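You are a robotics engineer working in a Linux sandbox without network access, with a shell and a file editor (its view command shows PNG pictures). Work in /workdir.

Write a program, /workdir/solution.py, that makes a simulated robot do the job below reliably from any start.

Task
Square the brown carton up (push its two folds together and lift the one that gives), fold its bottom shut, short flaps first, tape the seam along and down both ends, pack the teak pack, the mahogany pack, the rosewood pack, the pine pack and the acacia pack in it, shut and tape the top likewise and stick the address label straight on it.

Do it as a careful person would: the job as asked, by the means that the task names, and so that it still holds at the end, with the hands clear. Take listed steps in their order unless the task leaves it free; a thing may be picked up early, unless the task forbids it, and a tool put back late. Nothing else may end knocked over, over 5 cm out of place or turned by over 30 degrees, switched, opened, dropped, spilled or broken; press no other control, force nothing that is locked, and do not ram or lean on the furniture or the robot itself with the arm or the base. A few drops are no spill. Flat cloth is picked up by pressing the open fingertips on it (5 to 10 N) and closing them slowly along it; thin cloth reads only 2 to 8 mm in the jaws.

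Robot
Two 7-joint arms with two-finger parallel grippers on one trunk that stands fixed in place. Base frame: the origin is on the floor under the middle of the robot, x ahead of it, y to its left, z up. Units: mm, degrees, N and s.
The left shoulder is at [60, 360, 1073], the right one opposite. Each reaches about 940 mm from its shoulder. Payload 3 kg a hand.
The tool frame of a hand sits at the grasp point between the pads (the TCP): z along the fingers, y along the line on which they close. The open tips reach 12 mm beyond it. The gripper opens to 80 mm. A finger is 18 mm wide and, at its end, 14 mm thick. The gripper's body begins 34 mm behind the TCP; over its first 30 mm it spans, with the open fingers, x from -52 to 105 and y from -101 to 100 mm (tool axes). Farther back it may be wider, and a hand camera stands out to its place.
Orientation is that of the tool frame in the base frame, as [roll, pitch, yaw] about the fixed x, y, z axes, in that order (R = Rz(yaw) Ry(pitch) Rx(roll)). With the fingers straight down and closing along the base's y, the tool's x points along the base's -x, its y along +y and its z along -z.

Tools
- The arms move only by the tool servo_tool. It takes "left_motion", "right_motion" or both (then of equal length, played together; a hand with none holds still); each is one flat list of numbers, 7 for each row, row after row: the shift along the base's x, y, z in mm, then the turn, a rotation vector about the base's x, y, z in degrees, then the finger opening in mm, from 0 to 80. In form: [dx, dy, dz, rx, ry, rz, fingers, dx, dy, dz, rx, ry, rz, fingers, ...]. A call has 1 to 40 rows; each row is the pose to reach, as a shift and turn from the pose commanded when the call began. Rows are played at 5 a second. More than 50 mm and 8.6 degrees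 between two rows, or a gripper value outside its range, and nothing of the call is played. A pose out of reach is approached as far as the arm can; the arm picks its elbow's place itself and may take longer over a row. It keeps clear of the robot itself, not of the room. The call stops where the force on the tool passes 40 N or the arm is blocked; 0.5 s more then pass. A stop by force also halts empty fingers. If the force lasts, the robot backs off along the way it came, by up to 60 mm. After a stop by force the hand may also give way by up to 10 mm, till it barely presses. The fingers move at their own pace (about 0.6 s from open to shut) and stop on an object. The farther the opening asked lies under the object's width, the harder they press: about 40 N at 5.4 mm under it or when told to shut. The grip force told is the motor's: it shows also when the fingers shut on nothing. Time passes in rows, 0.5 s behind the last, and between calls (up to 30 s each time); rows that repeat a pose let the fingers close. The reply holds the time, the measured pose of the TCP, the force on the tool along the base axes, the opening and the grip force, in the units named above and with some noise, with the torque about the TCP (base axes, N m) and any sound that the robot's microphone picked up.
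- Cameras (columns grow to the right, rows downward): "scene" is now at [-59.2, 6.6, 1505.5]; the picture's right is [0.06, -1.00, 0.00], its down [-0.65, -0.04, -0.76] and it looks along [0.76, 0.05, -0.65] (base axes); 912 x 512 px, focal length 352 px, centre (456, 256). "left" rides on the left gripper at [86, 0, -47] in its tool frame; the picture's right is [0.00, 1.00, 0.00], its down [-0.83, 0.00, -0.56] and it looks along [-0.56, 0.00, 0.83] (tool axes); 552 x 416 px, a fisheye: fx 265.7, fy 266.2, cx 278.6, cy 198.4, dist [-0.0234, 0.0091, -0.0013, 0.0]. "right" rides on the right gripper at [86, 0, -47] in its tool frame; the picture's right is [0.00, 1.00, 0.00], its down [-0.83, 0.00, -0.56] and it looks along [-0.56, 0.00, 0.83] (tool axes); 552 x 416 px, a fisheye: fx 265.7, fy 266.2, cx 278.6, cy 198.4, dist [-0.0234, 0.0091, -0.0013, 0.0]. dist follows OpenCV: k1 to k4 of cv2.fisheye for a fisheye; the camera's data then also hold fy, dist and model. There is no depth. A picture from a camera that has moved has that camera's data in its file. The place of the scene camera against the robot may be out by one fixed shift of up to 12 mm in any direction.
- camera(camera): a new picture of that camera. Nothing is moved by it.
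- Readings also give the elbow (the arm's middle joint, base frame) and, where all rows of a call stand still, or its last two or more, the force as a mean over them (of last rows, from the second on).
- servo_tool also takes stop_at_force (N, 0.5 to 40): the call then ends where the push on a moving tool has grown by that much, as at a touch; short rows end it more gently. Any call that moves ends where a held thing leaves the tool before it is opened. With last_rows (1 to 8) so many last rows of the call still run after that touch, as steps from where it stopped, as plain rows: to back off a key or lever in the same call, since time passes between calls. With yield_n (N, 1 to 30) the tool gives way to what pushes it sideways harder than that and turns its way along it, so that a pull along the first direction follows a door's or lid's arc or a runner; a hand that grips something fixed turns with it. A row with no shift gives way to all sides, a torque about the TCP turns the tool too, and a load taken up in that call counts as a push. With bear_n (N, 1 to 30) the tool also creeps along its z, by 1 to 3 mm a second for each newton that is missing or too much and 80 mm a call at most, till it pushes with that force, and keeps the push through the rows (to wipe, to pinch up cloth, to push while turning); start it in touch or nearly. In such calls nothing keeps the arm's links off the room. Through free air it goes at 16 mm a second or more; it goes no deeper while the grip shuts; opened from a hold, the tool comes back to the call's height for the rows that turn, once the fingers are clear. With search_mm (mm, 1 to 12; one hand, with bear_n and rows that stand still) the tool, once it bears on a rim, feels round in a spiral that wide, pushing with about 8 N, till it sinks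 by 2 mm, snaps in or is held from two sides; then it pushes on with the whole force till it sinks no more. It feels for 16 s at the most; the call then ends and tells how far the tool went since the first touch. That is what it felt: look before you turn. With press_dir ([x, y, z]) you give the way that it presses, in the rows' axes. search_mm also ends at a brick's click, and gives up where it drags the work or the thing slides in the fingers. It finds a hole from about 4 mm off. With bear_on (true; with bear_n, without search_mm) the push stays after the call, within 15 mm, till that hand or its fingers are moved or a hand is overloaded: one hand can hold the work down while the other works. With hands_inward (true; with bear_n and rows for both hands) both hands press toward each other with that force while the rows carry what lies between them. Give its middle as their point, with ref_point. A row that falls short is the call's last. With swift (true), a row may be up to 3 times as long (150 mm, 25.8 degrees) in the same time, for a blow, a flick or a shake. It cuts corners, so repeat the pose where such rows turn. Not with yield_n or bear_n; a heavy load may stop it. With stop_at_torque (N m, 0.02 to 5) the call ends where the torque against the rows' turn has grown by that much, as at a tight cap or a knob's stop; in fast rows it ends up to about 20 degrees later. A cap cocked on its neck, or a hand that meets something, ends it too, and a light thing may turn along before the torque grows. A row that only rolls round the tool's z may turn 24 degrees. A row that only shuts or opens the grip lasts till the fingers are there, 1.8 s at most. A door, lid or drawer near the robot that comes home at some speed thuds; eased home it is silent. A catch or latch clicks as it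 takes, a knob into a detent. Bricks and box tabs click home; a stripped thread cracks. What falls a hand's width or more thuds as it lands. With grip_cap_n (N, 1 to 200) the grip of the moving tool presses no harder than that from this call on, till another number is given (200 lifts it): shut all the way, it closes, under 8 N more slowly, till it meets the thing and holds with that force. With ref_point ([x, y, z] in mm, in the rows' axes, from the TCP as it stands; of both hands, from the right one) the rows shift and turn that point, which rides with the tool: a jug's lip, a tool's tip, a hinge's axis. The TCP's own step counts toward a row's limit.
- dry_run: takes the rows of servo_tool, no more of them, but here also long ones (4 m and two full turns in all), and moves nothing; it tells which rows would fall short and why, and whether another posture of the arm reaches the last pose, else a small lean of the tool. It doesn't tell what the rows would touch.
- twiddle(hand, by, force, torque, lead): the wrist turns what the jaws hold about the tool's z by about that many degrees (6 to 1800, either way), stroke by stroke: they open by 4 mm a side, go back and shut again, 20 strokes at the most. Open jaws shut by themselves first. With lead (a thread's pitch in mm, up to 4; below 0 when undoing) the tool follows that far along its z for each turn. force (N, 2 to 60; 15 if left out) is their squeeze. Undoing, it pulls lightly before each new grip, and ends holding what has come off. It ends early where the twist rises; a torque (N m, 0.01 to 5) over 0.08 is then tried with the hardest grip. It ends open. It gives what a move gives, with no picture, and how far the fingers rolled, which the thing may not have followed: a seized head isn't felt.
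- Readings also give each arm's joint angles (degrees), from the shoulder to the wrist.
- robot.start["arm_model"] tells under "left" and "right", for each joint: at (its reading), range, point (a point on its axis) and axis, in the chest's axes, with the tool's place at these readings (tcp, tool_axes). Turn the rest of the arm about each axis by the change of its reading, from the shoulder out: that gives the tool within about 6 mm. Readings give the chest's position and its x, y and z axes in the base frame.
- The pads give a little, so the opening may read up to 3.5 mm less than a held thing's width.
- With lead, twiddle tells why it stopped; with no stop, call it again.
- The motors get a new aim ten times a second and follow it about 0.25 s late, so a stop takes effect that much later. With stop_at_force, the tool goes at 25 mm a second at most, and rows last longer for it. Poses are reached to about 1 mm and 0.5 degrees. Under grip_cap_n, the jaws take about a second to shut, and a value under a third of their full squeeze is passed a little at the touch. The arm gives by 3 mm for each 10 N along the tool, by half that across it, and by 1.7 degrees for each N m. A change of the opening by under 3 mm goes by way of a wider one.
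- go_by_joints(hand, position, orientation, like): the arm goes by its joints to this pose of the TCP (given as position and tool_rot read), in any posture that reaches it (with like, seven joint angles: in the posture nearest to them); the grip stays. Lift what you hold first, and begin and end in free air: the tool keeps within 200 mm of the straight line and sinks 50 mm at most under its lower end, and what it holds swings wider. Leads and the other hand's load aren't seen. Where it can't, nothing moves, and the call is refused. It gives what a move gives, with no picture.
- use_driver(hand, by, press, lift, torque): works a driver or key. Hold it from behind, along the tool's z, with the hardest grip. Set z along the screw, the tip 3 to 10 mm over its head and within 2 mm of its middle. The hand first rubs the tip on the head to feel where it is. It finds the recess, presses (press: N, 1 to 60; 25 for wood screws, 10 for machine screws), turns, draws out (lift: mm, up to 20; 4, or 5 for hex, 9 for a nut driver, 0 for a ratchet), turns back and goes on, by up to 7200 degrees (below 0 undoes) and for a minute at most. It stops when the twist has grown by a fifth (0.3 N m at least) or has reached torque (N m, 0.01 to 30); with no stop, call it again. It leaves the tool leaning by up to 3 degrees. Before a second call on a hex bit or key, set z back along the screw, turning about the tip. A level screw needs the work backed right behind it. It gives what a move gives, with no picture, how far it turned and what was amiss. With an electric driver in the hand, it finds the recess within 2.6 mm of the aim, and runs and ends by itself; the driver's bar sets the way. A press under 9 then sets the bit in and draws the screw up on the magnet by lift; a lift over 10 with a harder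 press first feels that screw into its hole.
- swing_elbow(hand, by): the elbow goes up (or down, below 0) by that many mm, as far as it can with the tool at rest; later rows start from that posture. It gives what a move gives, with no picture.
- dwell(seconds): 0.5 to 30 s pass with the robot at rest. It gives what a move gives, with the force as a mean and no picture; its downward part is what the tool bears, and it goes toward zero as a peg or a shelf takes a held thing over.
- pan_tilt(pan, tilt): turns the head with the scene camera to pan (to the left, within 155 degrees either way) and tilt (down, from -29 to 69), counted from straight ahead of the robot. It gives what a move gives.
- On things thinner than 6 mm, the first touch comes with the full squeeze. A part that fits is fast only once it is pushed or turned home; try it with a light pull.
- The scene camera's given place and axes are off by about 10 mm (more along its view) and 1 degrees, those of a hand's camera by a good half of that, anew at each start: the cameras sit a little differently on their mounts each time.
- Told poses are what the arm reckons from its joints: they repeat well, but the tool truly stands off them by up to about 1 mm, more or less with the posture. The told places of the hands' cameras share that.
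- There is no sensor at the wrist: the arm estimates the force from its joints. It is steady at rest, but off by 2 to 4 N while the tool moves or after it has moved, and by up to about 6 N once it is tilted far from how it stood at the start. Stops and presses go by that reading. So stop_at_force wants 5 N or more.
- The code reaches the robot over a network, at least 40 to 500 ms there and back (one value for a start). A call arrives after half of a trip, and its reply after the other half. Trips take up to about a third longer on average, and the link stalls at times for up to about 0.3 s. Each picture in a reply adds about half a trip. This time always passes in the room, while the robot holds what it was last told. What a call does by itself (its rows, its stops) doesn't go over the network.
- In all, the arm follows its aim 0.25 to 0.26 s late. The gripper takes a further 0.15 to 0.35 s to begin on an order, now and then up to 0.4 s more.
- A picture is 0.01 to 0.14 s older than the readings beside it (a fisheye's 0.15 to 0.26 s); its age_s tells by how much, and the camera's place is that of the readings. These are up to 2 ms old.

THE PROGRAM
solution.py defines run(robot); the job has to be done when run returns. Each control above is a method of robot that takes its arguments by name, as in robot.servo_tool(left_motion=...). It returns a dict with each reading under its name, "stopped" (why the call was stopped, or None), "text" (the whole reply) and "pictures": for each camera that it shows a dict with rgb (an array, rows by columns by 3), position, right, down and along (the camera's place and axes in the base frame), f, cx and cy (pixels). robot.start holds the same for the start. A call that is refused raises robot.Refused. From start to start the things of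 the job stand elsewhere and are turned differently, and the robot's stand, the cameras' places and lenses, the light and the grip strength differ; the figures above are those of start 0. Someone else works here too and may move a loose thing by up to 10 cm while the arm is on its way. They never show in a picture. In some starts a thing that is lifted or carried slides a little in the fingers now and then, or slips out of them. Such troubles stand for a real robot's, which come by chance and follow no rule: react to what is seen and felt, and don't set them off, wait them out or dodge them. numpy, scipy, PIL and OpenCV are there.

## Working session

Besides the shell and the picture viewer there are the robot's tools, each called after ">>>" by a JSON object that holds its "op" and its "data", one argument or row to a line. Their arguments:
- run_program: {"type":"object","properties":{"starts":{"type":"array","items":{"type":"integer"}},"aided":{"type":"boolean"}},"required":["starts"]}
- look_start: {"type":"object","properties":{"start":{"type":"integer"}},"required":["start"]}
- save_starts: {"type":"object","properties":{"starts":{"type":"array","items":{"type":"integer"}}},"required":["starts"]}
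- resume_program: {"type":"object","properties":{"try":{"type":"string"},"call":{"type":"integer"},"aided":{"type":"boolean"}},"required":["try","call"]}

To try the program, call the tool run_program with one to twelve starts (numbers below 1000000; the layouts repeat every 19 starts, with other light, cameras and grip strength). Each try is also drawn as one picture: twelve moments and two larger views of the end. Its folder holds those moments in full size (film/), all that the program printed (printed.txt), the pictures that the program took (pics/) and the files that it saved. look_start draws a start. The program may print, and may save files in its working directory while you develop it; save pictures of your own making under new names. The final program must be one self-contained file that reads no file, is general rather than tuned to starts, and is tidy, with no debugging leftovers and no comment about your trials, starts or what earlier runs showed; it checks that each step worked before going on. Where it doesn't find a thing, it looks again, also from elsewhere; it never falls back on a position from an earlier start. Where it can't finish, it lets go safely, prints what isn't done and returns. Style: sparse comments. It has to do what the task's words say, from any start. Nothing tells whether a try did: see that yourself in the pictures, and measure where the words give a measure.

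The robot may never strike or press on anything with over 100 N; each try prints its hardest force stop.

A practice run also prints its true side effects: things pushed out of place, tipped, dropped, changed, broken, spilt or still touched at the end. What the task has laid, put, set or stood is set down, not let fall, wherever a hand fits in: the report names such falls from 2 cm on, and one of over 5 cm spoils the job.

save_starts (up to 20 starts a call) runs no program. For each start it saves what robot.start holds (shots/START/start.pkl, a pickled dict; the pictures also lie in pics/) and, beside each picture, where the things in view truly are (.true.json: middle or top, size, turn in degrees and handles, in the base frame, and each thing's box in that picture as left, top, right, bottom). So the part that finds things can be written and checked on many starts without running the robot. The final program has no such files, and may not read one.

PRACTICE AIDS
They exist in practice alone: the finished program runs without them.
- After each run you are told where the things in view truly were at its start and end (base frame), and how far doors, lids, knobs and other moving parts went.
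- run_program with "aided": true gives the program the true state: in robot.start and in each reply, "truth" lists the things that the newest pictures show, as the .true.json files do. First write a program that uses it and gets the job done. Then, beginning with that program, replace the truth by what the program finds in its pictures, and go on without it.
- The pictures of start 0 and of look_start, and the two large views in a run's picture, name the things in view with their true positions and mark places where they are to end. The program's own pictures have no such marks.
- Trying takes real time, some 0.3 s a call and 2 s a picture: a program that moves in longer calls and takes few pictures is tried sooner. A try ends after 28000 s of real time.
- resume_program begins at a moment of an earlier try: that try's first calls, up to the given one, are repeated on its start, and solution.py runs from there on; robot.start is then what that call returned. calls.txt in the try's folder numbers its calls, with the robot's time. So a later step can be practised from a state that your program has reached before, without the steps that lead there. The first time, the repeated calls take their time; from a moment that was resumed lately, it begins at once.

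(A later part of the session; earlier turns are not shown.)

```bash
cd /workdir/dev; cat p1.py
```

```text
"""Squares a flat carton, tapes its bottom shut, packs five packs, tapes the top shut and labels it."""
import collections
import contextlib
import functools
import itertools

import cv2
import numpy as np
from scipy.optimize import least_squares
from scipy.spatial.transform import Rotation as Rot

X, Y, Z = np.eye(3)
FLAT = X + Y
HANDS = ('left', 'right')
TABLE = 740.
lerp = np.interp
norm = np.linalg.norm


class Trouble(Exception):
    pass


class OutOfReach(Trouble):
    pass


def expect(holds, otherwise):
    if not holds:
        raise Trouble(otherwise)


# Geometry. A pose is (place, axes, finger opening).

def A(*v): return np.array(v, float)
def sin(d): return np.sin(np.radians(d))
def cos(d): return np.cos(np.radians(d))
def unit(v): return v / norm(v)
def rot(axis, deg): return Rot.from_rotvec(unit(axis) * np.radians(deg)).as_matrix()
def angle(Ra, Rb): return np.degrees(Rot.from_matrix(Rb @ Ra.T).magnitude())
def heading(yaw): return A(cos(yaw), sin(yaw), 0)
def bearing(v): return np.degrees(np.arctan2(v[1], v[0]))
def wrap(a, period=360): return (a + period / 2) % period - period / 2
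def ramp(v, lo, hi): return np.clip((v - lo) / (hi - lo), 0, 1)
def shifted(pose, d): return (pose[0] + d, *pose[1:])
def up(pose, h): return shifted(pose, Z * h)
def at_height(pose, z): return up(pose, max(0, z - pose[0][2]))
def turned(pose, c, Q, d=0): return c + d + Q @ (pose[0] - c), Q @ pose[1], pose[2]
def plane(o, u, v, us, vs): return o + np.asarray(us)[None, :, None] * u + np.asarray(vs)[:, None, None] * v


def frame(z, x):
    z = unit(z)
    x = unit(x - z * (x @ z))
    return np.column_stack([x, np.cross(z, x), z])


DOWN = frame(-Z, -X)


def swing_twist(R):
    k = np.cross(-Z, R[:, 2])
    swing = k / (norm(k) + 1e-12) * np.arccos(np.clip(-R[2, 2], -1, 1))
    T = DOWN.T @ Rot.from_rotvec(-swing).as_matrix() @ R
    return swing, bearing(T[:, 0])


def patch(at, yaw, half, shift=(0, 0), radius=0):
    """A rectangle on the table, grown by a radius."""
    Q = np.array([[cos(yaw), -sin(yaw)], [sin(yaw), cos(yaw)]])
    return at[:2] + Q @ shift, Q, A(*half), radius


def room(these, those):
    """The least gap between two sets of rectangles."""
    gaps = [1e3]
    for (p, P, h, a), (q, Q, k, b) in itertools.product(these, those):
        C = np.abs(P.T @ Q)
        gaps.append(max(*(np.abs((q - p) @ P) - h - C @ k), *(np.abs((q - p) @ Q) - k - C.T @ h)) - a - b)
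    return min(gaps)


# The robot

SAFE = 1080.
PARK = {'left': (A(430, 470, 1100), DOWN, 80), 'right': (A(430, -470, 1100), DOWN, 80)}


class Bot:
    def __init__(self, robot):
        self.robot, self.last = robot, dict(robot.start)
        self.aim = {h: (self.pos(h), self.ori(h), 80) for h in HANDS}
        self.shoulder = {h: self.last['chest position'] + A(*self.last['arm_model'][h]['point'][0]) @ np.array(self.last['chest axes'])
                         for h in HANDS}
        self.sounds, self.pictures = [], {}
        self.mount, self.card = {}, {}
        self.stopped = set()

    def pos(self, h): return A(*self.last[h + '_position'])
    def ori(self, h): return Rot.from_euler('xyz', self.last[h + '_tool_rot'], degrees=True).as_matrix()
    def gap(self, h): return self.last[h + '_finger_gap']
    def holds(self, h): return self.aim[h][2] == 0 and self.gap(h) > 10
    def span(self, h, p): return norm((p - self.shoulder[h])[:2])

    def give(self, h):
        """How far the hand is pushed off its aim: about 1.8 N for each mm."""
        return self.pos(h) - self.aim[h][0]

    def rest(self, h):
        self.aim[h] = self.pos(h), self.ori(h), self.aim[h][2]

    def take(self, reply):
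        self.last.update(reply)
        for line in reply['text'].split('\n'):
            if line.startswith('heard:'):
                self.sounds += line[6:].replace(',', ' ').split()
        return reply

    def roll(self, h, pose):
        """The last joint's angle at a pose, with the elbow up."""
        p, R = pose[:2]
        z, S = R[:, 2], self.shoulder[h]
        fore = unit(p - S - 100 * Z)
        for _ in range(3):
            side = unit(fore - z * (fore @ z))
            to = p - 207 * z - 88 * side - S
            d = unit(to)
            a = np.degrees(np.arccos(np.clip((to @ to + 393 ** 2 - 327 ** 2) / (786 * norm(to)), -1, 1))) - 12
            fore = d * cos(a) - unit(Z - d * d[2]) * sin(a)
        return wrap(bearing(side @ R * A(-1, 1, 1)) * (1 if h == 'right' else -1) + 45) - 45

    def between(self, h, a, b):
        """Poses from a to b as a function of 0..1, the wrist rolling the way its range allows; and the turn's size."""
        size = angle(a[1], b[1])
        if size < 40:
            v = Rot.from_matrix(b[1] @ a[1].T).as_rotvec()
            return lambda t: (a[0] + (b[0] - a[0]) * t, Rot.from_rotvec(v * t).as_matrix() @ a[1], b[2]), size
        (sa, ta), (sb, tb) = swing_twist(a[1]), swing_twist(b[1])
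        roll = (self.roll(h, b) - self.roll(h, a)) * (1 if h == 'right' else -1)
        twist = roll + wrap(tb - ta - roll)

        def at(t):
            return a[0] + (b[0] - a[0]) * t, Rot.from_rotvec(sa + (sb - sa) * t).as_matrix() @ DOWN @ rot(Z, ta + twist * t), b[2]
        return at, 12 * max(angle(at(i / 12)[1], at((i + 1) / 12)[1]) for i in range(12))

    def go(self, left=None, right=None, step=45., turn=8.2, hold=0, **options):
        """Takes each hand through its list of poses; what a pose leaves out stays as it is."""
        ways = {h: w if isinstance(w, list) else [w] for h, w in zip(HANDS, (left, right)) if w is not None}
        now = {h: self.aim[h] for h in ways}
        rows = {h: [] for h in ways}
        for k in range(max(map(len, ways.values()))):
            legs, n = {}, 1
            for h, w in ways.items():
                to = tuple(c if v is None else v for v, c in zip((*w[min(k, len(w) - 1)], None, None), now[h]))
                legs[h], size = self.between(h, now[h], to)
                n = max(n, int(np.ceil(max(norm(to[0] - now[h][0]) / step, size / turn) - 1e-6)))
                now[h] = to
            for h in ways:
                rows[h] += [legs[h]((i + 1) / n) for i in range(n)]
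        self.play({h: r + r[-1:] * hold for h, r in rows.items()}, **options)

    def play(self, rows, **options):
        self.pictures = {}
        for i in range(0, len(next(iter(rows.values()))), 40):
            motion = {}
            for h, r in rows.items():
                p0, R0, _ = self.aim[h]
                motion[h + '_motion'] = [float(v) for p, R, g in r[i:i + 40]
                                         for v in (*(p - p0), *Rot.from_matrix(R @ R0.T).as_rotvec(degrees=True), g)]
            reply = self.take(self.robot.servo_tool(**motion, **options))
            self.aim.update({h: r[i:i + 40][-1] for h, r in rows.items()})
            if reply['stopped'] or 'as far as the arm can' in reply['text']:
                for h in HANDS if reply['stopped'] else rows:
                    self.rest(h)
                    self.stopped.add(h)
                raise Trouble(reply['stopped']) if reply['stopped'] else OutOfReach('a pose is out of reach')

    def mv(self, h, *way, **options):
        self.go(**{h: list(way)}, **options)

    def both(self, pairs, **options):
        self.go(*map(list, zip(*pairs)), **options)

    def grip(self, h, opening, hold=1):
        self.mv(h, (None, None, opening), hold=hold)

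    def elbows_up(self, hands):
        for h in hands:
            with contextlib.suppress(self.robot.Refused):
                self.take(self.robot.swing_elbow(hand=h, by=300))

    def reach(self, z, **poses):
        """Brings hands up to a height, across with the elbows up, and down to their poses."""
        if any(self.aim[h][0][2] < z - 5 for h in poses):
            with contextlib.suppress(OutOfReach):
                self.go(**{h: at_height(self.aim[h], z) for h in poses})
        self.elbows_up([h for h, p in poses.items() if angle(self.aim[h][1], p[1]) > 60])
        self.go(**{h: at_height(p, z) for h, p in poses.items()})
        self.elbows_up(poses)
        for h in self.stopped & set(poses):  # After a stop, only free air shows what the robot takes for its aim.
            self.rest(h)
            self.stopped.remove(h)
        if any(p[0][2] < z for p in poses.values()):
            self.go(**poses)

    def park(self, *hands):
        poses = {h: PARK[h] for h in hands or HANDS if norm(self.aim[h][0] - PARK[h][0]) > 5}
        if poses:
            self.reach(1030, **poses)

    def shoot(self, camera):
        if camera not in self.pictures:
            picture = self.take(self.robot.camera(camera=camera))['pictures'][camera]
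            self.pictures[camera] = Cam(picture, self.mount.get(camera, np.zeros(6)), self.card.get(camera))
        return self.pictures[camera]
```

```bash
cd /workdir/dev; cat p2.py
```

```text
# Seeing

SAG = 1.5


class Cam:
    """A picture with its camera; fix corrects the mount in its own axes (mm, degrees), card is the carton's colour in it."""

    def __init__(self, pic, fix=np.zeros(6), card=None):
        self.pic, self.rgb, self.card = pic, pic['rgb'], card
        R = np.column_stack([pic['right'], pic['down'], pic['along']])
        self.eye = pic['position'] + R @ fix[:3] - Z * SAG
        self.R = R @ Rot.from_rotvec(fix[3:], degrees=True).as_matrix()
        self.f, self.c = A(pic['f'], pic.get('fy', pic['f'])), A(pic['cx'], pic['cy'])
        self.dist = pic['dist'] if pic.get('model') == 'fisheye' else None

    def clear(self):
        """Where the picture isn't taken up by the lens's rim or the open fingers."""
        h, w = self.rgb.shape[:2]
        u, v = np.meshgrid(np.arange(w) - self.c[0], np.arange(h) - self.c[1])
        return (np.hypot(u, v) < 268) & (v < 170) & ((v < 78) | (np.abs(u) < 45) | (np.abs(u) > 215)) | (self.dist is None)

    def tint(self):
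        """Log brightness, red over green and green over blue, all against the carton's."""
        r, g, b = np.moveaxis(np.log((cv2.GaussianBlur(self.rgb.astype(np.float32), (0, 0), .6) + 8) / (self.card + 8)), 2, 0)
        return (r + g + b) / 3, r - g, g - b

    def like(self, colour):
        return COLOURS[colour](*self.tint)

    def bend(self, t):
        return t * np.polyval([*self.dist[::-1], 1], t * t)

    def px(self, P):
        q = (P - self.eye) @ self.R
        if self.dist is None:
            return q[..., :2] / np.maximum(q[..., 2:], 1e-6) * self.f + self.c
        r = np.hypot(q[..., :1], q[..., 1:2]) + 1e-9
        return q[..., :2] / r * self.bend(np.arctan2(r, q[..., 2:])) * self.f + self.c

    def on(self, uv, z):
        m = (uv - self.c) / self.f
        r = np.hypot(m[..., :1], m[..., 1:]) + 1e-9
        t = np.arctan(r) if self.dist is None else r
        for _ in range(0 if self.dist is None else 5):
            t = t + r - self.bend(t)
        ray = np.concatenate([m / r * np.sin(t), np.cos(t)], -1) @ self.R.T
        return self.eye + ray * (z - self.eye[2]) / ray[..., 2:]

    def at(self, image, P):
        """The image's values at these points of the room; NaN where they are out of view."""
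        uv = self.px(P).astype(np.float32)
        uv = uv.reshape(-1, *uv.shape[-2:])
        image = np.where(self.clear if image.ndim == 2 else self.clear[..., None], image, np.nan).astype(np.float32)
        return cv2.remap(image, uv, None, cv2.INTER_LINEAR, borderValue=(np.nan,) * 4).reshape(P.shape[:-1] + image.shape[2:])


def eye_pose(eye, yaw, tilt, roll=0):
    """The hand's pose for its camera at eye; with no tilt the fingers point down and it looks 34 degrees ahead."""
    R = rot(Z, yaw) @ DOWN @ rot(X, roll) @ rot(Y, tilt)
    return eye - R @ A(86, 0, -47), R, 80


def mount_error(pics):
    """From pictures taken while the camera turned on the spot: the correction under which they agree on the table."""
    fix, level, res = np.zeros(6), TABLE + 25, 1.2
    grid = plane(A(560, pics[0]['position'][1], level), X, Y, np.arange(-20, 340, res), np.arange(-270, 270, res))
    for reach_px in (16, 5):
        cams = [Cam(p, fix) for p in pics]
        maps = [c.at(cv2.GaussianBlur(np.sqrt(c.rgb.mean(2)), (0, 0), .7), grid) for c in cams]
        pairs, m = [], 11 + reach_px
        for i, j in itertools.combinations(range(len(pics)), 2):
            mask = cv2.erode(np.isfinite(maps[i] + maps[j]).astype(np.uint8), np.ones((2 * m + 3,) * 2), borderValue=0)
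            corners = cv2.goodFeaturesToTrack(np.nan_to_num(maps[i]), 60, .01, 12, mask=mask, blockSize=7)
            found = []
            for u, v in [] if corners is None else corners[:, 0].astype(int):
                fit = cv2.matchTemplate(maps[j][v - m:v + m + 1, u - m:u + m + 1], maps[i][v - 11:v + 12, u - 11:u + 12], cv2.TM_CCOEFF_NORMED)
                _, peak, _, (a, b) = cv2.minMaxLoc(fit)
                if peak > .85 and 0 < min(a, b) and max(a, b) < 2 * reach_px:
                    near = fit[b - 1:b + 2, a - 1:a + 2].astype(float)
                    gv, gu = np.gradient(near)
                    cross = (gu[2, 1] - gu[0, 1]) / 2
                    H = np.array([[np.diff(near[1], 2)[0], cross], [cross, np.diff(near[:, 1], 2)[0]]])
                    if np.linalg.eigvalsh(H)[1] < -.01:
                        d = A(a, b) - reach_px - np.linalg.solve(H, [gu[1, 1], gv[1, 1]])
                        found.append((cams[i].px(grid[v, u]), cams[j].px(grid[v, u] + A(*d, 0) * res)))
            if found:
                pairs.append((i, j, np.array(found)))

        def misfit(x):
            cs = [Cam(p, x) for p in pics]
            return np.concatenate([(cs[i].on(uv[:, 0], level) - cs[j].on(uv[:, 1], level))[:, :2].ravel() for i, j, uv in pairs] + [x / A(10, 10, 10, 1, 1, 1)])

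        out = least_squares(misfit, fix, loss='soft_l1', f_scale=.5, x_scale=A(1, 1, 1, .1, .1, .1))
        fix = out.x
    expect(len(out.fun) > 120 and np.median(np.abs(out.fun)) < 1, "a hand camera's pictures don't agree")
    return fix


def colour_of(cams, points, share):
    """The colour at these points; share picks it by brightness."""
    seen = np.vstack([c.at(c.rgb, points).reshape(-1, 3) for c in cams])
    seen = seen[np.argsort(seen.sum(1))][:np.isfinite(seen[:, 0]).sum()]
    return np.median(seen[int(len(seen) * (share - .2)):int(len(seen) * (share + .2))], 0)


def card_by_table(cams, y):
    """A first guess at the carton's colour, from the dark table's."""
    return (colour_of(cams, plane(A(570, y, TABLE), X, Y, range(0, 320, 5), range(-450, 450, 5)), .3) + 8) * A(2.6, 2.3, 1.8) - 8


def brightened(cam, fix, card_at):
    """A picture of the carton's dim inside, with the card at these points as its measure of colour."""
    card = colour_of([cam], card_at, .4)
    gain = np.float32(90 / card.mean())
    return Cam({**cam.pic, 'rgb': cv2.GaussianBlur(cam.rgb * gain, (0, 0), 1)}, fix, card * gain)


def hue(a0, b0, spread, least):
    return lambda l, a, b: np.exp(-((a - a0) ** 2 + (b - b0) ** 2) / (2 * spread ** 2)) * ramp(l, least - .35, least)


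COLOURS = {
    'brown': lambda l, a, b: ramp(.5 * a + .87 * b, -.2, -.07) * ramp(b - a, -.4, -.2),
    'red': lambda l, a, b: ramp(a - b, .4, .75),
    'white': hue(-.19, -.26, .1, -.05),
    'pale': lambda l, a, b: ramp(.5 * a + .87 * b, -.08, -.2) * ramp(l, -.45, -.1),
    'teak': hue(.15, .26, .11, -.8), 'mahogany': hue(.46, .02, .14, -1), 'rosewood': hue(.19, -.38, .13, -1.2),
    'pine': hue(-.11, -.04, .06, -.1), 'acacia': hue(-.01, .05, .065, -.4),
    'dim white': lambda l, a, b: ramp(.5 * a + .87 * b, -.1, -.22) * ramp(a, .05, -.05) * ramp(l, -.3, 0),
    'dim teak': lambda l, a, b: ramp(b, .12, .24) * ramp(a, .45, .33) * ramp(l, -.7, -.4),
    'dim mahogany': lambda l, a, b: ramp(a - b, .18, .36) * ramp(b, -.25, -.12),
    'dim rosewood': lambda l, a, b: ramp(b, -.12, -.26) * ramp(a, 0, .1),
    'dim pine': lambda l, a, b: ramp(l, .1, .4) * ramp(b, -.16, -.07) * ramp(a, -.01, -.06),
    'dim acacia': lambda l, a, b: ramp(l, .1, .4) * ramp(b, -.16, -.06) * ramp(b, .25, .15) * ramp(a, -.08, -.03),
}


class Part:
    """A block or disc of one colour in its thing's axes, given by sections: their heights above the table and sideways shifts."""

    def __init__(self, colour, at, size, heights, shifts=0, disc=False, solid=False):
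        self.colour, self.at, self.half, self.disc = colour, A(*at), A(*size) / 2, disc
        self.sections = [A(0, shift, TABLE + z) for z, shift in np.broadcast(heights, shifts)]
        ring = [heading(t)[:2] for t in range(0, 360, 15)] if disc else itertools.product((-1, 1), repeat=2)
        self.corners = np.array([A(*(self.at + self.half * k), 0) + section for k in ring for section in self.sections + [Z * TABLE] * solid])

    def depth(self, u, v):
        """How far points lie within a section."""
        u, v = np.abs(u - self.at[0]), np.abs(v - self.at[1])
        return self.half[0] - np.hypot(u, v) if self.disc else np.minimum(self.half[0] - u, self.half[1] - v)

    def outline(self, eye):
        """Points of the outline as seen from the eye, and the edge's outward direction at each."""
        rays = self.corners - eye
        hull = self.corners[cv2.convexHull((rays[:, :2] / rays[:, 2:]).astype(np.float32), returnPoints=False)[:, 0]]
        points, outs = [], []
        for p, q in zip(hull, np.roll(hull, -1, 0)):
            out = unit(np.cross(q - p, p - eye))
            for point in np.linspace(p, q, int(norm(q - p) / 7) + 2)[1:-1]:
                points.append(point)
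                outs.append(out * np.sign(out @ (p - self.corners.mean(0))))
        return np.array(points), np.array(outs)


def search(cams, parts, at, within, yaws, res=3.):
    """The place and turn at which every part's sections best show its colour; and how well, up to 1."""
    n = int(max(norm(np.abs(p.at) + p.half) + np.abs(p.sections)[:, 1].max() for p in parts) / res) + 6
    xs, ys = (np.arange(-int(w / res) - n, int(w / res) + n + 1) * res for w in np.broadcast_to(within, 2))
    maps = [[np.dstack([c.at(c.like(p.colour), plane(A(at[0], at[1], s[2]), X, Y, xs, ys)) for c in cams]) for s in p.sections] for p in parts]

    @functools.cache
    def hull(k, shifts):
        seen = np.min([np.roll(m, shift, (1, 0)) for m, shift in zip(maps[k], shifts)], 0)
        count = np.isfinite(seen).sum(2)
        return np.where(count, np.nansum(seen, 2) / np.maximum(count, 1), .3).astype(np.float32)

    u, v = np.meshgrid(*[np.arange(-n, n + 1) * res] * 2)
    top = (-1, None, None)
    for yaw in yaws:
        scores = []
        for k, p in enumerate(parts):
            d = p.depth(u * cos(yaw) + v * sin(yaw), v * cos(yaw) - u * sin(yaw))
            inside, ring = (d > 1) & (d < 30), (d < -1) & (d > -14)
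            shifts = tuple((round(s[1] * sin(yaw) / res), round(-s[1] * cos(yaw) / res)) for s in p.sections)
            scores.append(cv2.matchTemplate(hull(k, shifts), (inside / inside.sum() - ring / ring.sum()).astype(np.float32), cv2.TM_CCORR))
        _, score, _, (i, j) = cv2.minMaxLoc((np.min(scores, 0) + np.mean(scores, 0)) / 2)
        top = max(top, (score, A(at[0] + xs[i + n], at[1] + ys[j + n], TABLE), yaw), key=lambda b: b[0])
    return top


def refine(cams, parts, at, yaw):
    """Draws the parts' outlines onto the edges in the pictures; also tells the share of the outline that fits."""
    maps = [(c, p, np.dstack([cv2.GaussianBlur(c.rgb.astype(np.float32), (0, 0), .7), c.like(p.colour)])) for c in cams for p in parts]
    for within in (9, 5, 3):
        Q, steps = rot(Z, yaw), np.arange(-2 * within - 6, 2 * within + 7) / 2
        rows, total = [], 0
        for c, p, image in maps:
            points, outs = (v @ Q.T for v in p.outline((c.eye - at * FLAT) @ Q))
            pixel = norm(points + at * FLAT - c.eye, axis=1) / c.f[0]
            across = c.at(image, (points + at * FLAT)[:, None] + outs[:, None] * (pixel[:, None] * steps)[..., None])
            for point, out, size, line in zip(points, outs, pixel, across):
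                if np.isfinite(line).all():
                    total += 1
                    slope, fall = norm(line[2:, :3] - line[:-2, :3], axis=1), line[:-12, 3] - line[12:, 3]
                    k = np.argmax(slope[5:-5] * fall)
                    if fall[k] > .35:
                        weight = np.maximum(slope[k + 3:k + 8] - slope[k + 5] / 2, 1e-6)
                        rows.append(A(*out[:2], np.cross(point, out)[2] * np.pi / 180, weight @ steps[k + 4:k + 9] / weight.sum() * size) / size)
        if len(rows) < 12:
            return at, yaw, 0.
        rows = np.array(rows)
        fit = least_squares(lambda x: np.r_[rows[:, :3] @ x - rows[:, 3], x / 10], np.zeros(3), loss='cauchy', f_scale=within / 5)
        at, yaw = at + A(*fit.x[:2], 0), yaw + fit.x[2]
    return at, yaw, (np.abs(fit.fun[:-3]) < 1.5).sum() / total


Look = collections.namedtuple('Look', 'shapes yaws least')
Found = collections.namedtuple('Found', 'at yaw shape score')


def find(cams, look, at, within):
    """A thing's place on the table, its turn and which of its shapes it has; or None."""
    rough = sorted(((*search(cams, parts, at, within, look.yaws), shape) for shape, parts in look.shapes.items()), key=lambda r: -r[0])
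    top, found = .35, None
    for score, at, yaw, shape in rough[:3]:
        if score > max(look.least, rough[0][0] - .12):
            at, yaw, fit = refine(cams, look.shapes[shape], at, yaw)
            if fit > top:
                top, found = fit, Found(at, yaw, shape, score)
    return found


def find_any(cams, looks, at, within):
    return next(filter(None, (find(cams, look, at, within) for look in looks)), None)


def best(finds):
    return max(filter(None, finds), key=lambda found: found.score, default=None)
```

```bash
cd /workdir/dev; sed -n 1,480p p3.py
```

```text
# The things

WOODS = ('teak', 'mahogany', 'rosewood', 'pine', 'acacia')
LONG, WIDE, CARD = 121.5, 87., 1.75
BASE = LONG + CARD, WIDE + CARD
BOTTOM_UP, UPRIGHT = 183., 98.2
PACK, FLOOR, FEEDER, HUB = 28., 3.5, 75., 54.5
LABEL = 114.6, 76.6
STANDING = {'on edge': 46, 'on end': 96}


def banded(wood, width, height, light=''):
    return [Part(light + colour, (u, 0), (size, width), height, solid=not light) for colour, u, size in ((wood, -35.5, 25), ('white', 0, 47), (wood, 35.5, 25))]


LOOKS = {
    'tape gun': Look({'lying': [Part('red', (-89, -17.5), (130, 22), (16, 42)), Part('red', (35.5, 9.5), (76, 76), HUB, disc=True)]}, range(-180, 180, 5), .5),
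    'label': Look({'fed': [Part('white', (0, 0), LABEL, FEEDER)]}, range(-90, 90, 5), .62),
    **{wood: Look({'lying': banded(wood, 46, PACK)}, range(-90, 90, 8), .4) for wood in WOODS},
}
FALLEN = {
    'tape gun': [LOOKS['tape gun'], Look({'flipped': [Part('red', (-98, 17.5), (112, 22), (8, 30)), Part('red', (35, -36), (52, 18), 52)]}, range(-180, 180, 5), .55)],
    **{wood: [Look({'lying': banded(wood, 46, PACK), 'on edge': banded(wood, PACK, 46)}, range(-90, 90, 8), .4),
              Look({'on end': [Part(wood, (0, 0), (46, PACK), (72, 96))]}, range(-90, 90, 8), .55)] for wood in WOODS},
}
PACKED = {wood: Look({top: banded(wood, 46 if top % PACK == 0 else PACK, FLOOR + top, 'dim ') for top in (PACK, 46, 2 * PACK, 3 * PACK)}, range(-90, 90, 8), .5)
          for wood in WOODS}


def lying(*angles):
    """The unfolded carton on its side, opened by so many degrees."""
    return Look({t: [Part('brown', (0, 0), (273, 240 - 6 * cos(t) + 7 * sin(t)), A(.5, 7, 0, 7) + 170 * sin(t) * A(0, 0, 1, 1), 85 * cos(t) * A(1, 1, -1, -1))]
                 for t in angles}, range(-48, 49, 3), .35)


def footprint(name, at, yaw, shape='lying', *_):
    if name == 'tape gun':
        k = 1 if shape == 'lying' else -1
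        return [patch(at, yaw, (0, 0), (36, 11 * k), 56), patch(at, yaw, (48, 42), (106, -22 * k)), patch(at, yaw, (72, 12), (-84, -17 * k))]
    return [patch(at, yaw, (71, 60), (14, 0)) if name == 'label' else patch(at, yaw, (48, 23))]


def on_gun(gun, u, v, z):
    return gun.at + rot(Z, gun.yaw) @ A(u, v if gun.shape == 'lying' else -v, z)


class Box:
    """A standing carton: its middle on the table, s along the seam, n across it, its upper creases at rim."""

    def __init__(self, c, yaw, hinge):
        self.c, self.yaw, self.hinge = A(c[0], c[1], TABLE), yaw, hinge
        self.s, self.n = heading(yaw), heading(yaw - 90)
        self.rim = self.c + Z * hinge
        self.top = self.rim + Z * 5.3
        self.base = [patch(self.c, yaw, BASE)]

    def facing(self, yaw):
        return Box(self.c, yaw + wrap(self.yaw - yaw, 180), self.hinge)


def seam_hold(box, h):
    """A fingertip on each long flap, at the seam's near end."""
    R = frame(-Z * cos(35) - box.s * sin(35), box.s)
    return box.top + box.s * 95 + Z * h - R @ A(9, 0, 12), R, 80


def side_hold(box, h, out=0):
    R = frame(-Z * cos(40) - box.n * sin(40), box.n)
    return box.top + box.n * (58 + out) - box.s * 10 + Z * h - R @ A(9, 0, 12), R, 60


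def at_fold(tip, e, side, tilt, ahead, opening):
    R = frame(-Z * cos(tilt) - side * e * sin(tilt), side * e)
    return tip + np.cross(e, Z) * ahead - R @ A(-9, 0, 12), R, opening


def gun_grip(u, w, at, opening=0):
    """The hand on the gun's handle, pitched so that the handle's end bears on the camera and can't sag."""
    return at, frame(np.cross(u, w) * cos(19) + u * sin(19), -u), opening


def gun_pick(gun):
    return gun_grip(heading(gun.yaw), heading(gun.yaw - 90), on_gun(gun, -38, -17, 29), 50)


def label_grip(tip, u, pitch, side, skew, opening=0):
    R = frame(u * cos(pitch) - Z * sin(pitch), side * np.cross(Z, u)) @ rot(Y, skew)
    return tip - R[:, 2] * 12, R, opening


# The job

INWARD = {'left': -1, 'right': 1}
NEAR = 780.
SEAM = 184.


class Job:
    def __init__(self, robot):
        self.b = Bot(robot)
        self.seen, self.fallen, self.middle = {}, set(), 0.
        self.free_ends, self.stack = [-1, 1], 0
        self.carton = self.box = self.place = self.gun_home = self.gun_rest = self.strip_cut = None

    def steps(self):
        def seal(end, bend):
            return [(f"fold the {end}'s short flaps", self.fold_short, *bend),
                    ('turn the carton', self.swing, SEAM - 180),
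                    (f"fold the {end}'s long flaps", self.fold_long),
                    (f"tape the {end}'s seam and one end", self.tape, True),
                    ('turn the carton round', self.spin, SEAM + 180),
                    (f"tape the {end}'s other end", self.tape, False)]

        return [('find the things', self.take_stock),
                ('square the carton', self.square),
                ('stand it bottom up', self.stand_up),
                *seal('bottom', (160, 0, 4)),
                ('turn the carton', self.spin, 270),
                ('lay it on its side', self.lay_down),
                ('stand it upright', self.set_upright),
                *[(f'pack the {wood} pack', self.pack, wood) for wood in WOODS],
                ('bring the carton to the middle', self.centre),
                *seal('top', (141, 9, 25)),
                ('stick the label on', self.label),
                ('put the tape gun back', self.tidy)]

    def attempt(self, step, *arguments):
        """Tries a step a few times; tells what went wrong last, or None."""
        for _ in range(4):
            try:
                return step(*arguments)
            except (Trouble, self.b.robot.Refused) as trouble:
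                why = str(trouble)
                self.withdraw()
        return why

    def withdraw(self):
        """Sets down what the hands hold and brings them up clear."""
        b = self.b
        quietly = contextlib.suppress(Trouble, b.robot.Refused)
        apart = (b.aim['left'][0] - b.aim['right'][0]) * FLAT
        if norm(apart) < 330 and all(b.aim[h][2] for h in HANDS):
            with quietly:
                b.go(*[shifted(b.aim[h], unit(apart) * k * 18) for h, k in zip(HANDS, (1, -1))], step=10)
        for h in HANDS:
            with quietly:
                if b.holds(h):
                    b.mv(h, up(b.aim[h], TABLE + 24 - b.aim[h][0][2]), stop_at_force=10)
            with quietly:
                if b.aim[h][2] == 0:
                    b.grip(h, 58)
            with quietly:
                b.mv(h, at_height(b.aim[h], 1030), step=25)
        with quietly:
            b.park()

    # Finding

    def take_stock(self):
        """Calibrates the hands' cameras, takes the carton as the measure of colour and finds everything."""
        b = self.b
        b.park()
        scene = b.shoot('scene')
        scene.card = card_by_table([scene], 0)
        flat = find([scene], lying(2), A(720, 0), (170, 450))
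        self.middle = flat.at[1] + 25 if flat else 0.
        pics = {h: [] for h in HANDS}
        for yaw, *lean in ((0, 2), (0, 48), (70, 28), (0, 28, 25), (0, 28, -25), (-70, 28)):
            b.go(*[eye_pose(A(610, self.middle + k * 290, 1070), yaw * k, *lean) for k in (1, -1)], hold=1)
            for h in HANDS:
                pics[h].append(b.shoot(h).pic)

        def cams(h): return [Cam(p, b.mount[h], b.card.get(h)) for p in pics[h]]

        for h in HANDS:
            b.mount[h] = mount_error(pics[h])
            b.card[h] = card_by_table(cams(h), self.middle)
        flat = find(cams('left') + cams('right'), lying(2), A(720, self.middle), (170, 300))
        expect(flat, 'the flat carton is nowhere to be seen')
        self.carton = flat.at
        for h in HANDS:
            b.card[h] = colour_of(cams(h), plane(flat.at + Z * 10, heading(flat.yaw), heading(flat.yaw + 90), range(-110, 111, 5), range(-170, 171, 5)), .7)
        views = {h: cams(h) for h in HANDS}
        for name, look in LOOKS.items():
            found = best(find(views[h], look, A(755, self.middle + k * 330), (215, 390)) for h, k in zip(HANDS, (1, -1)))
            self.seen[name] = found if found and found.score > .55 else self.survey(look)
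        self.gun_home = self.seen['tape gun'].at

    def survey(self, *looks):
        """Searches the whole table from several places."""
        b, found = self.b, None
        for x, y, yaw in ((600, 270, 0), (680, 170, 0), (620, 430, -30)):
            b.reach(SAFE, **{h: eye_pose(A(x, self.middle + k * y, 1130), yaw * k, 0) for h, k in zip(HANDS, (1, -1))})
            found = best([found] + [find_any([b.shoot(h)], looks, A(745, self.middle), (235, 720)) for h in HANDS])
            if found and found.score > .55:
                break
        expect(found, 'it is nowhere to be seen')
        return found

    def locate(self, name, hover, z):
        """Looks at a thing from the poses that hover gives for it, till it is where the hands came to see it."""
        b, looks = self.b, FALLEN[name] if name in self.fallen else [LOOKS[name]]
        for _ in range(5):
            at, yaw, *_ = self.seen[name]
            poses = hover(at, yaw)
            b.reach(z, **poses)
            found = find_any([b.shoot(h) for h in poses], looks, at, 130)
            self.seen[name] = found or self.survey(*looks)
            if found and norm(found.at - at) < 15 and abs(wrap(found.yaw - yaw, 180)) < 15:
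                return found
        raise Trouble(f"the {name} can't be made out")

    def see_carton(self, look, at, z):
        """Looks at the carton from both sides, till it is where the hands came to see it."""
        b = self.b
        for _ in range(4):
            eyes = [A(at[0] - 130, at[1] + k * 250, SAFE + 45) for k in (1, -1)]
            poses = {h: eye_pose(eye, bearing(at - eye), -5) for h, eye in zip(HANDS, eyes)}
            if any(norm(b.aim[h][0] - poses[h][0]) > 40 for h in HANDS):
                b.reach(z, **poses)
            found = find([b.shoot(h) for h in HANDS], look, at, 130)
            if found and norm(found.at - at) < 40:
                return found
            at = (found or self.survey(look)).at
        raise Trouble("the carton can't be made out")

    def see_box(self, half=BASE):
        """Measures the standing carton; its yaw is the one nearest to what was expected."""
        box = self.box
        shapes = {flaps: [Part('brown', (0, 0), 2 * A(*half), (1, box.hinge + flaps))] for flaps in (3, 85)}
        found = self.see_carton(Look(shapes, range(0, 180, 4), .22), box.c, box.rim[2] + 130)
        self.box = Box(found.at, found.yaw, box.hinge).facing(box.yaw)
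        return self.box

    def others(self, *but):
        return [p for name, pose in self.seen.items() if name not in but for p in footprint(name, *pose)]

    def choose_place(self, turns=range(0, 180, 20)):
        """The place nearest the robot's middle where the carton has room to turn."""
        gun = self.seen['tape gun']
        others = self.others() + footprint('tape gun', gun.at + self.gun_shift(gun, []), *gun[1:])

        def cost(c):
            free = room([patch(c, turn, BASE) for turn in turns], others)
            return abs(c[1] + 20) / 10 + (675 - c[0]) / 3 + max(0, 30 - free) + 3 * max(0, 12 - free)
        self.place = min((A(x, y, TABLE) for x in (660, 675) for y in range(-170, 171, 10)), key=cost)

    # Setting the carton up

    def square(self):
        for _ in range(5):
            at, yaw, t, _ = self.see_carton(lying(*range(2, 24, 2), *range(25, 80, 6), *range(80, 101, 4)), self.carton, 960)
            self.carton, e = at, heading(yaw + 90)
            if t > 82:
                return
            if t < 5:
                self.squeeze_folds(at + e * 85 * cos(t), yaw)
            else:
                self.lift_fold(at + e * 85 * cos(t), yaw, t)
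        raise Trouble("the carton doesn't stay square")

    def finger_room(self, at, yaw, openings):
        """Where along a fold's wall, and how far apart, the fingers find room."""
        def cost(choice):
            ahead, opening = choice
            return max(0, 15 - room([patch(at, yaw, (opening / 2 + 20, 17), (ahead, 0))], self.others())) + (abs(ahead) - opening) / 20
        return min(((a, g) for g in openings for a in range(-36, 37, 6) if abs(a) + g / 2 < 38), key=cost)

    def squeeze_folds(self, o, yaw):
        """Pushes the folds together till the right one rises; o is the middle of the wall that lies on the table."""
        b, e = self.b, heading(yaw + 90)
        left, right = self.finger_room(o + e * 143, yaw, (2, 30, 60)), self.finger_room(o - e * 302, yaw, (2, 30))

        def hands(t, pre, right_pre=None):
            shift, tilt = 170 * (cos(2) - cos(t)), lerp(t, [40, 66], [5, 22])
            return (at_fold(o + e * (120 + 3.5 * sin(t) - shift - pre) + Z * (1.3 + 18 * sin(tilt) + 2.5 * ramp(t, 22, 38)), e, 1, tilt, *left),
                    at_fold(o + e * (-121.5 - 170 * cos(t) - shift + (pre if right_pre is None else right_pre)) + Z * (170 * sin(t) - 1), e, -1, -12, *right))

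        b.reach(900, **{h: up(p, 60) for h, p in zip(HANDS, hands(2, -7))})
        b.go(*hands(2, -7), step=8)
        expect(max(b.give(h)[2] for h in HANDS) < 4, "the fingers don't reach the table")
        b.go(*hands(2, 16), step=4, hold=2)
        expect((b.give('left') - b.give('right')) @ e > 12, "the folds aren't between the hands")
        b.both([hands(t, lerp(t, [4, 10, 22], [16, 9, 3])) for t in (3, 4, 5, 6, 7, 8, 10, 12, *range(15, 67, 3))], hold=1)
        b.robot.dwell(seconds=6)
        b.both([hands(t, lerp(t, [12, 30], [-8, 0]), 0) for t in range(62, 9, -4)] + [[up(p, z) for p in hands(10, -8, -6)] for z in (0, 70)])

    def lift_fold(self, o, yaw, rest):
        """Lifts the right fold far past square, since the card springs back."""
        b, f, e, first = self.b, heading(yaw), heading(yaw + 90), min(rest - 1, 25)
        fingers = self.finger_room(o + e * 143, yaw, (2, 30, 60))
        ahead, _ = self.finger_room(o - e * (145 + 170 * cos(first)), yaw, [0])

        def foot(t): return -120 - 170 * (cos(first) - cos(min(t, 75)))

        def left(t, pre):
            rise = lerp(t, [25, 75], [0, 12])
            tilt = max(5 + rise, t - 40)
            return at_fold(o + e * (foot(t) + 240 * cos(rise) + 3.5 * sin(t + rise) - pre - 4 * sin(tilt)) + Z * (3 + 240 * sin(rise)), e, 1, tilt, *fingers)

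        def corner(at, t, rock, pre, down):
            u, v, wall = e * cos(rock) + Z * sin(rock), Z * cos(rock) - e * sin(rock), t + rock
            R = frame(-v * cos(12) + u * sin(12), -f)
            touch = -3.5 * sin(wall) + (9 - 3.5 * cos(wall)) * .21 if wall < 78 else max((9 * cos(wall) - 3.5) / sin(wall), -9.2)
            return o + f * ahead + e * (at - 170 * cos(t)) + Z * (3.5 + 170 * sin(t)) + u * (touch + pre) - v * (9 + down) - R @ A(0, -30, 12), R, 60

        def right(t, pre=1., down=None):
            return corner(foot(t), t, lerp(t, [25, 75, 88, 100], [0, 12, 12, 0]), pre, lerp(t, [75, 88, 110, 130], [1, 7, 5, 3]) if down is None else down)

        way = [corner(-120, t, 0, -8, 0) for t in np.linspace(rest - 1, first, 1 + int((rest - first) / 4))]
        b.reach(930, right=up(way[0], 45), left=up(left(first, -8), 40 + 170 * sin(rest)))
        b.mv('right', *way, step=9)
        b.mv('left', up(left(first, -8), 30))
        b.mv('left', left(first, -8), step=8)
        b.go(left(first, 4), right(first, 4), step=6, hold=1)
        expect((b.give('left') - b.give('right')) @ e > 2.5, "the folds aren't between the hands")
        b.both([(left(t, pre), right(t, pre)) for t in np.linspace(first, 88, 28)[1:] for pre in [lerp(t, [6, 12, 25, 80, 92], [4, 6, 3, 2.5, 1])]], hold=1)
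        b.go([shifted(b.aim['left'], e * a + Z * z) for a, z in ((0, -15), (8, -20), (25, -15), (50, 30), (150, 160))],
             [right(t) for t in (90, 93, 96, 100, 100)], step=12)
        b.mv('right', *map(right, np.arange(100, 133, 2.5)), hold=2)
        b.robot.dwell(seconds=15)
        off = shifted(right(100, -2, -2), Z * 4 - e * 30)
        b.mv('right', *[right(t, -2, -2) for t in range(130, 100, -5)], off)
        b.mv('right', shifted(off, e * 70), step=8, hold=1)
        b.mv('right', shifted(off, e * 55), shifted(off, e * 55 + Z * 80))
        self.carton = o + e * (foot(90) + 124)

    def roll(self, middle, yaw, grip, to):
        """Takes the carton by its end walls and turns it a quarter away from the robot; middle and to are the walls'."""
        b, s, n = self.b, heading(yaw), heading(yaw - 90)

        def hands(pre, Q=np.eye(3), d=0):
            poses = []
            for k in (1, -1):
                R = frame(-s * k * cos(25) + n * sin(25), -n)
                poses.append(turned((middle + grip + s * k * (123.5 - pre) - R @ A(9, 0, 12), R, 10), middle, Q, d))
            return poses

        def held():
            expect((b.give('left') - b.give('right')) @ unit(b.pos('left') - b.pos('right')) > 7, "the carton isn't between the hands")

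        b.reach(1000, **{h: up(p, 45) for h, p in zip(HANDS, hands(-40))})
        b.go(*hands(-15), step=20)
        b.go(*hands(7), step=6, hold=2)
        held()
        way = []
        for a in (0, 5, 15, 30, 45, 60, 75, 85, 90):
            z = lerp(a, [0, 15, 45, 75, 90], [max(860, middle[2] + 20), 905, 935, max(900, to[2] + 35), to[2] + 15])
            k = ramp(a, 15, 85)
            way.append(hands(7, rot(Z, (90 - yaw) * k) @ rot(s, a), (to - middle) * FLAT * k + Z * (z - middle[2])))
        b.both(way, hold=1)
        held()
        Q = rot(Z, 90 - yaw) @ rot(s, 90)
        b.go(*hands(7, Q, to - middle - Z), step=5, hold=1)
        b.go(*hands(-8, Q, to - middle - Z), step=5)
        b.go(*[[p, at_height(p, 1000)] for p in hands(-40, Q, to - middle + Z * 30)])

    def stand_up(self):
        at, yaw, _, _ = self.see_carton(lying(88, 92), self.carton, 1000)
        self.choose_place()
        self.roll(at + Z * 88.5, yaw + 90, Z * 67, self.place + Z * 137)
        self.box = Box(self.place, 90, BOTTOM_UP)

    def lay_down(self):
        box = self.see_box().facing(90)
        self.roll(box.c + Z * 135, box.yaw, Z * 21 - box.n * 10, self.place + X * 42 + Z * 88.5)
        self.box = Box(self.place, 90, 2 * WIDE)

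    def set_upright(self):
        box = self.see_box((BASE[0], 94.5)).facing(90)
        self.roll(box.c + box.n * 42 + Z * 88.5, box.yaw, Z * 67 - box.n * 35, self.place + Z * 53.3)
        self.box = Box(self.place, 90, UPRIGHT)

    # Turning it

    def swing(self, yaw, to=None):
        """Turns and slides the open carton by its near long flap."""
        b, to = self.b, self.place if to is None else to
        for _ in range(4):
            box = self.see_box().facing((90 + yaw) / 2)
            if norm(box.c - to) < 8 and abs(box.yaw - yaw) < 5:
                return
            pinch = box.rim - box.n * WIDE + Z * 70, frame(-Z, box.s), 44
            b.reach(pinch[0][2] + 60, left=up(pinch, 40), right=PARK['right'])
            b.mv('left', pinch, step=10)
            b.grip('left', 0)
            expect(b.gap('left') > 1, "the flap isn't between the fingers")
            n = int(max(abs(yaw - box.yaw) / 4.5, norm(to - box.c) / 12)) + 2
            b.mv('left', *[turned(up(pinch, 1), box.c, rot(Z, (yaw - box.yaw) * t), (to - box.c) * t)[:2] for t in np.linspace(0, 1, n)], hold=1)
            b.grip('left', 44)
            b.mv('left', up(b.aim['left'], 60))
            self.box = Box(to, yaw, box.hinge)
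        raise Trouble("the carton doesn't follow the hand")

    def centre(self):
        self.choose_place()
        self.swing(90)

    def spin(self, yaw):
        """Turns the shut carton between both hands, by one pair of walls after the other."""
        b, first = self.b, 45 - 1.6 * bearing(self.place)
        for _ in range(3):
            box = self.see_box()
            if norm(box.c - self.place) < 15 and abs(yaw - box.yaw) < 5:
                return
            while abs(yaw - box.yaw) + norm(box.c - self.place) > 1e-3:
                quarters = int(np.floor((box.yaw - first + 1) / 90))
                side = box.yaw - 90 * quarters
                turn = min(yaw - box.yaw, first + 90 - side)

                def hands(pre, t=0., lift=0):
                    poses = []
                    for n in (heading(side), -heading(side)):
                        R = frame(-Z * cos(8) - n * sin(8), n)
                        pose = box.top + n * (BASE[quarters % 2] - pre) + Z * (lift - 24) - R @ A(-9, 0, 12), R, 70
                        poses.append(turned(pose, box.c, rot(Z, turn * t), (self.place - box.c) * t))
                    return poses

                b.reach(box.top[2] + 45, **dict(zip(HANDS, hands(-14, 0, 35))))
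                b.go(*hands(-14), step=12)
                b.go(*hands(4.5), step=6, hold=1)
                expect((b.give('left') - b.give('right')) @ heading(side) > 3, "the carton isn't between the hands")
                b.both([hands(4.5, t) for t in np.linspace(0, 1, int(abs(turn) / 6 + norm(self.place - box.c) / 15) + 2)], hold=1)
                b.both([hands(-2, 1), hands(-14, 1), hands(-14, 1, 55)], step=25)
                self.box = box = Box(self.place, box.yaw + turn, box.hinge)
        raise Trouble("the carton doesn't follow the hands")

    # Shutting it

    def fold_short(self, most, push, wait):
        """Bends both short flaps far into the carton, so that they spring back no higher than level."""
        b, box = self.b, self.see_box().facing(90)

        def hands(a, h):
            return [(box.rim + k * box.s * (LONG - a + 54) + box.n * 26 + Z * (h + 12), frame(-Z, -box.n), 80) for k in (1, -1)]

        def both(path, **options): b.both([hands(*p) for p in path], **options)

        def touch(t):
            if t <= 90:
                d = lerp(t, [0, 90], [56, 45])
                return A(d * sin(t) - CARD * cos(t), d * cos(t) + CARD * sin(t))
            a = lerp(t, [90, 130, 150, 165], [45, 45, 32, 24])
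            return A(a, CARD / sin(t) - (a - 14) * np.tan(np.radians(t - 90)))

        b.reach(box.rim[2] + 130, **dict(zip(HANDS, hands(-25, 100))))
        both([(-25, 60)], step=15)
        press = A(-.6, -.8) * push
        both([(-6, 56), *map(touch, (*range(0, 130, 6), *np.linspace(130, most, 8))), touch(most) + press / 2, touch(most) + press], hold=2)
        felt = min(norm(b.give(h)) for h in HANDS)
        b.robot.dwell(seconds=wait)
        both([*map(touch, np.linspace(most, 90, 6)), (42, 20), (35, 50), (0, 120)], step=25)
        expect(felt > 2, "a short flap wasn't under the finger")

    def fold_long(self):
        b, box = self.b, self.see_box().facing(SEAM)

        def hands(t, pre, d=58):
            poses = []
            for n in (box.n, -box.n):
                R = frame(-Z * cos(30) - n * sin(30), n)
                along, out = Z * cos(t) - n * sin(t), n * cos(t) + Z * sin(t)
                poses.append((box.rim + Z * 3.5 + n * WIDE + along * d + out * (CARD + 9 * abs(R[:, 0] @ out) - pre) - R[:, 2] * 12, R, 60))
            return poses

        def both(path, **options): b.both([hands(*p) for p in path], **options)

        b.reach(box.rim[2] + 135, **dict(zip(HANDS, hands(0, -20, 100))))
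        both([(0, -18)], step=15)
        both([(0, -5), *[(t, 1) for t in (*range(0, 81, 5), 84, 87, 90)], (90, 4)], hold=5)
        gives = [b.give(h)[2] for h in HANDS]
        both([*[(t, -3) for t in range(85, 36, -8)], (37, -25, 110)])
        expect(min(gives) > 1.5 and max(gives) < 9, "the long flaps don't lie flat")

    # Taping

    def lean(self, h, at):
        """The tilt of the fingers away from the shoulder that brings a far point within reach."""
```

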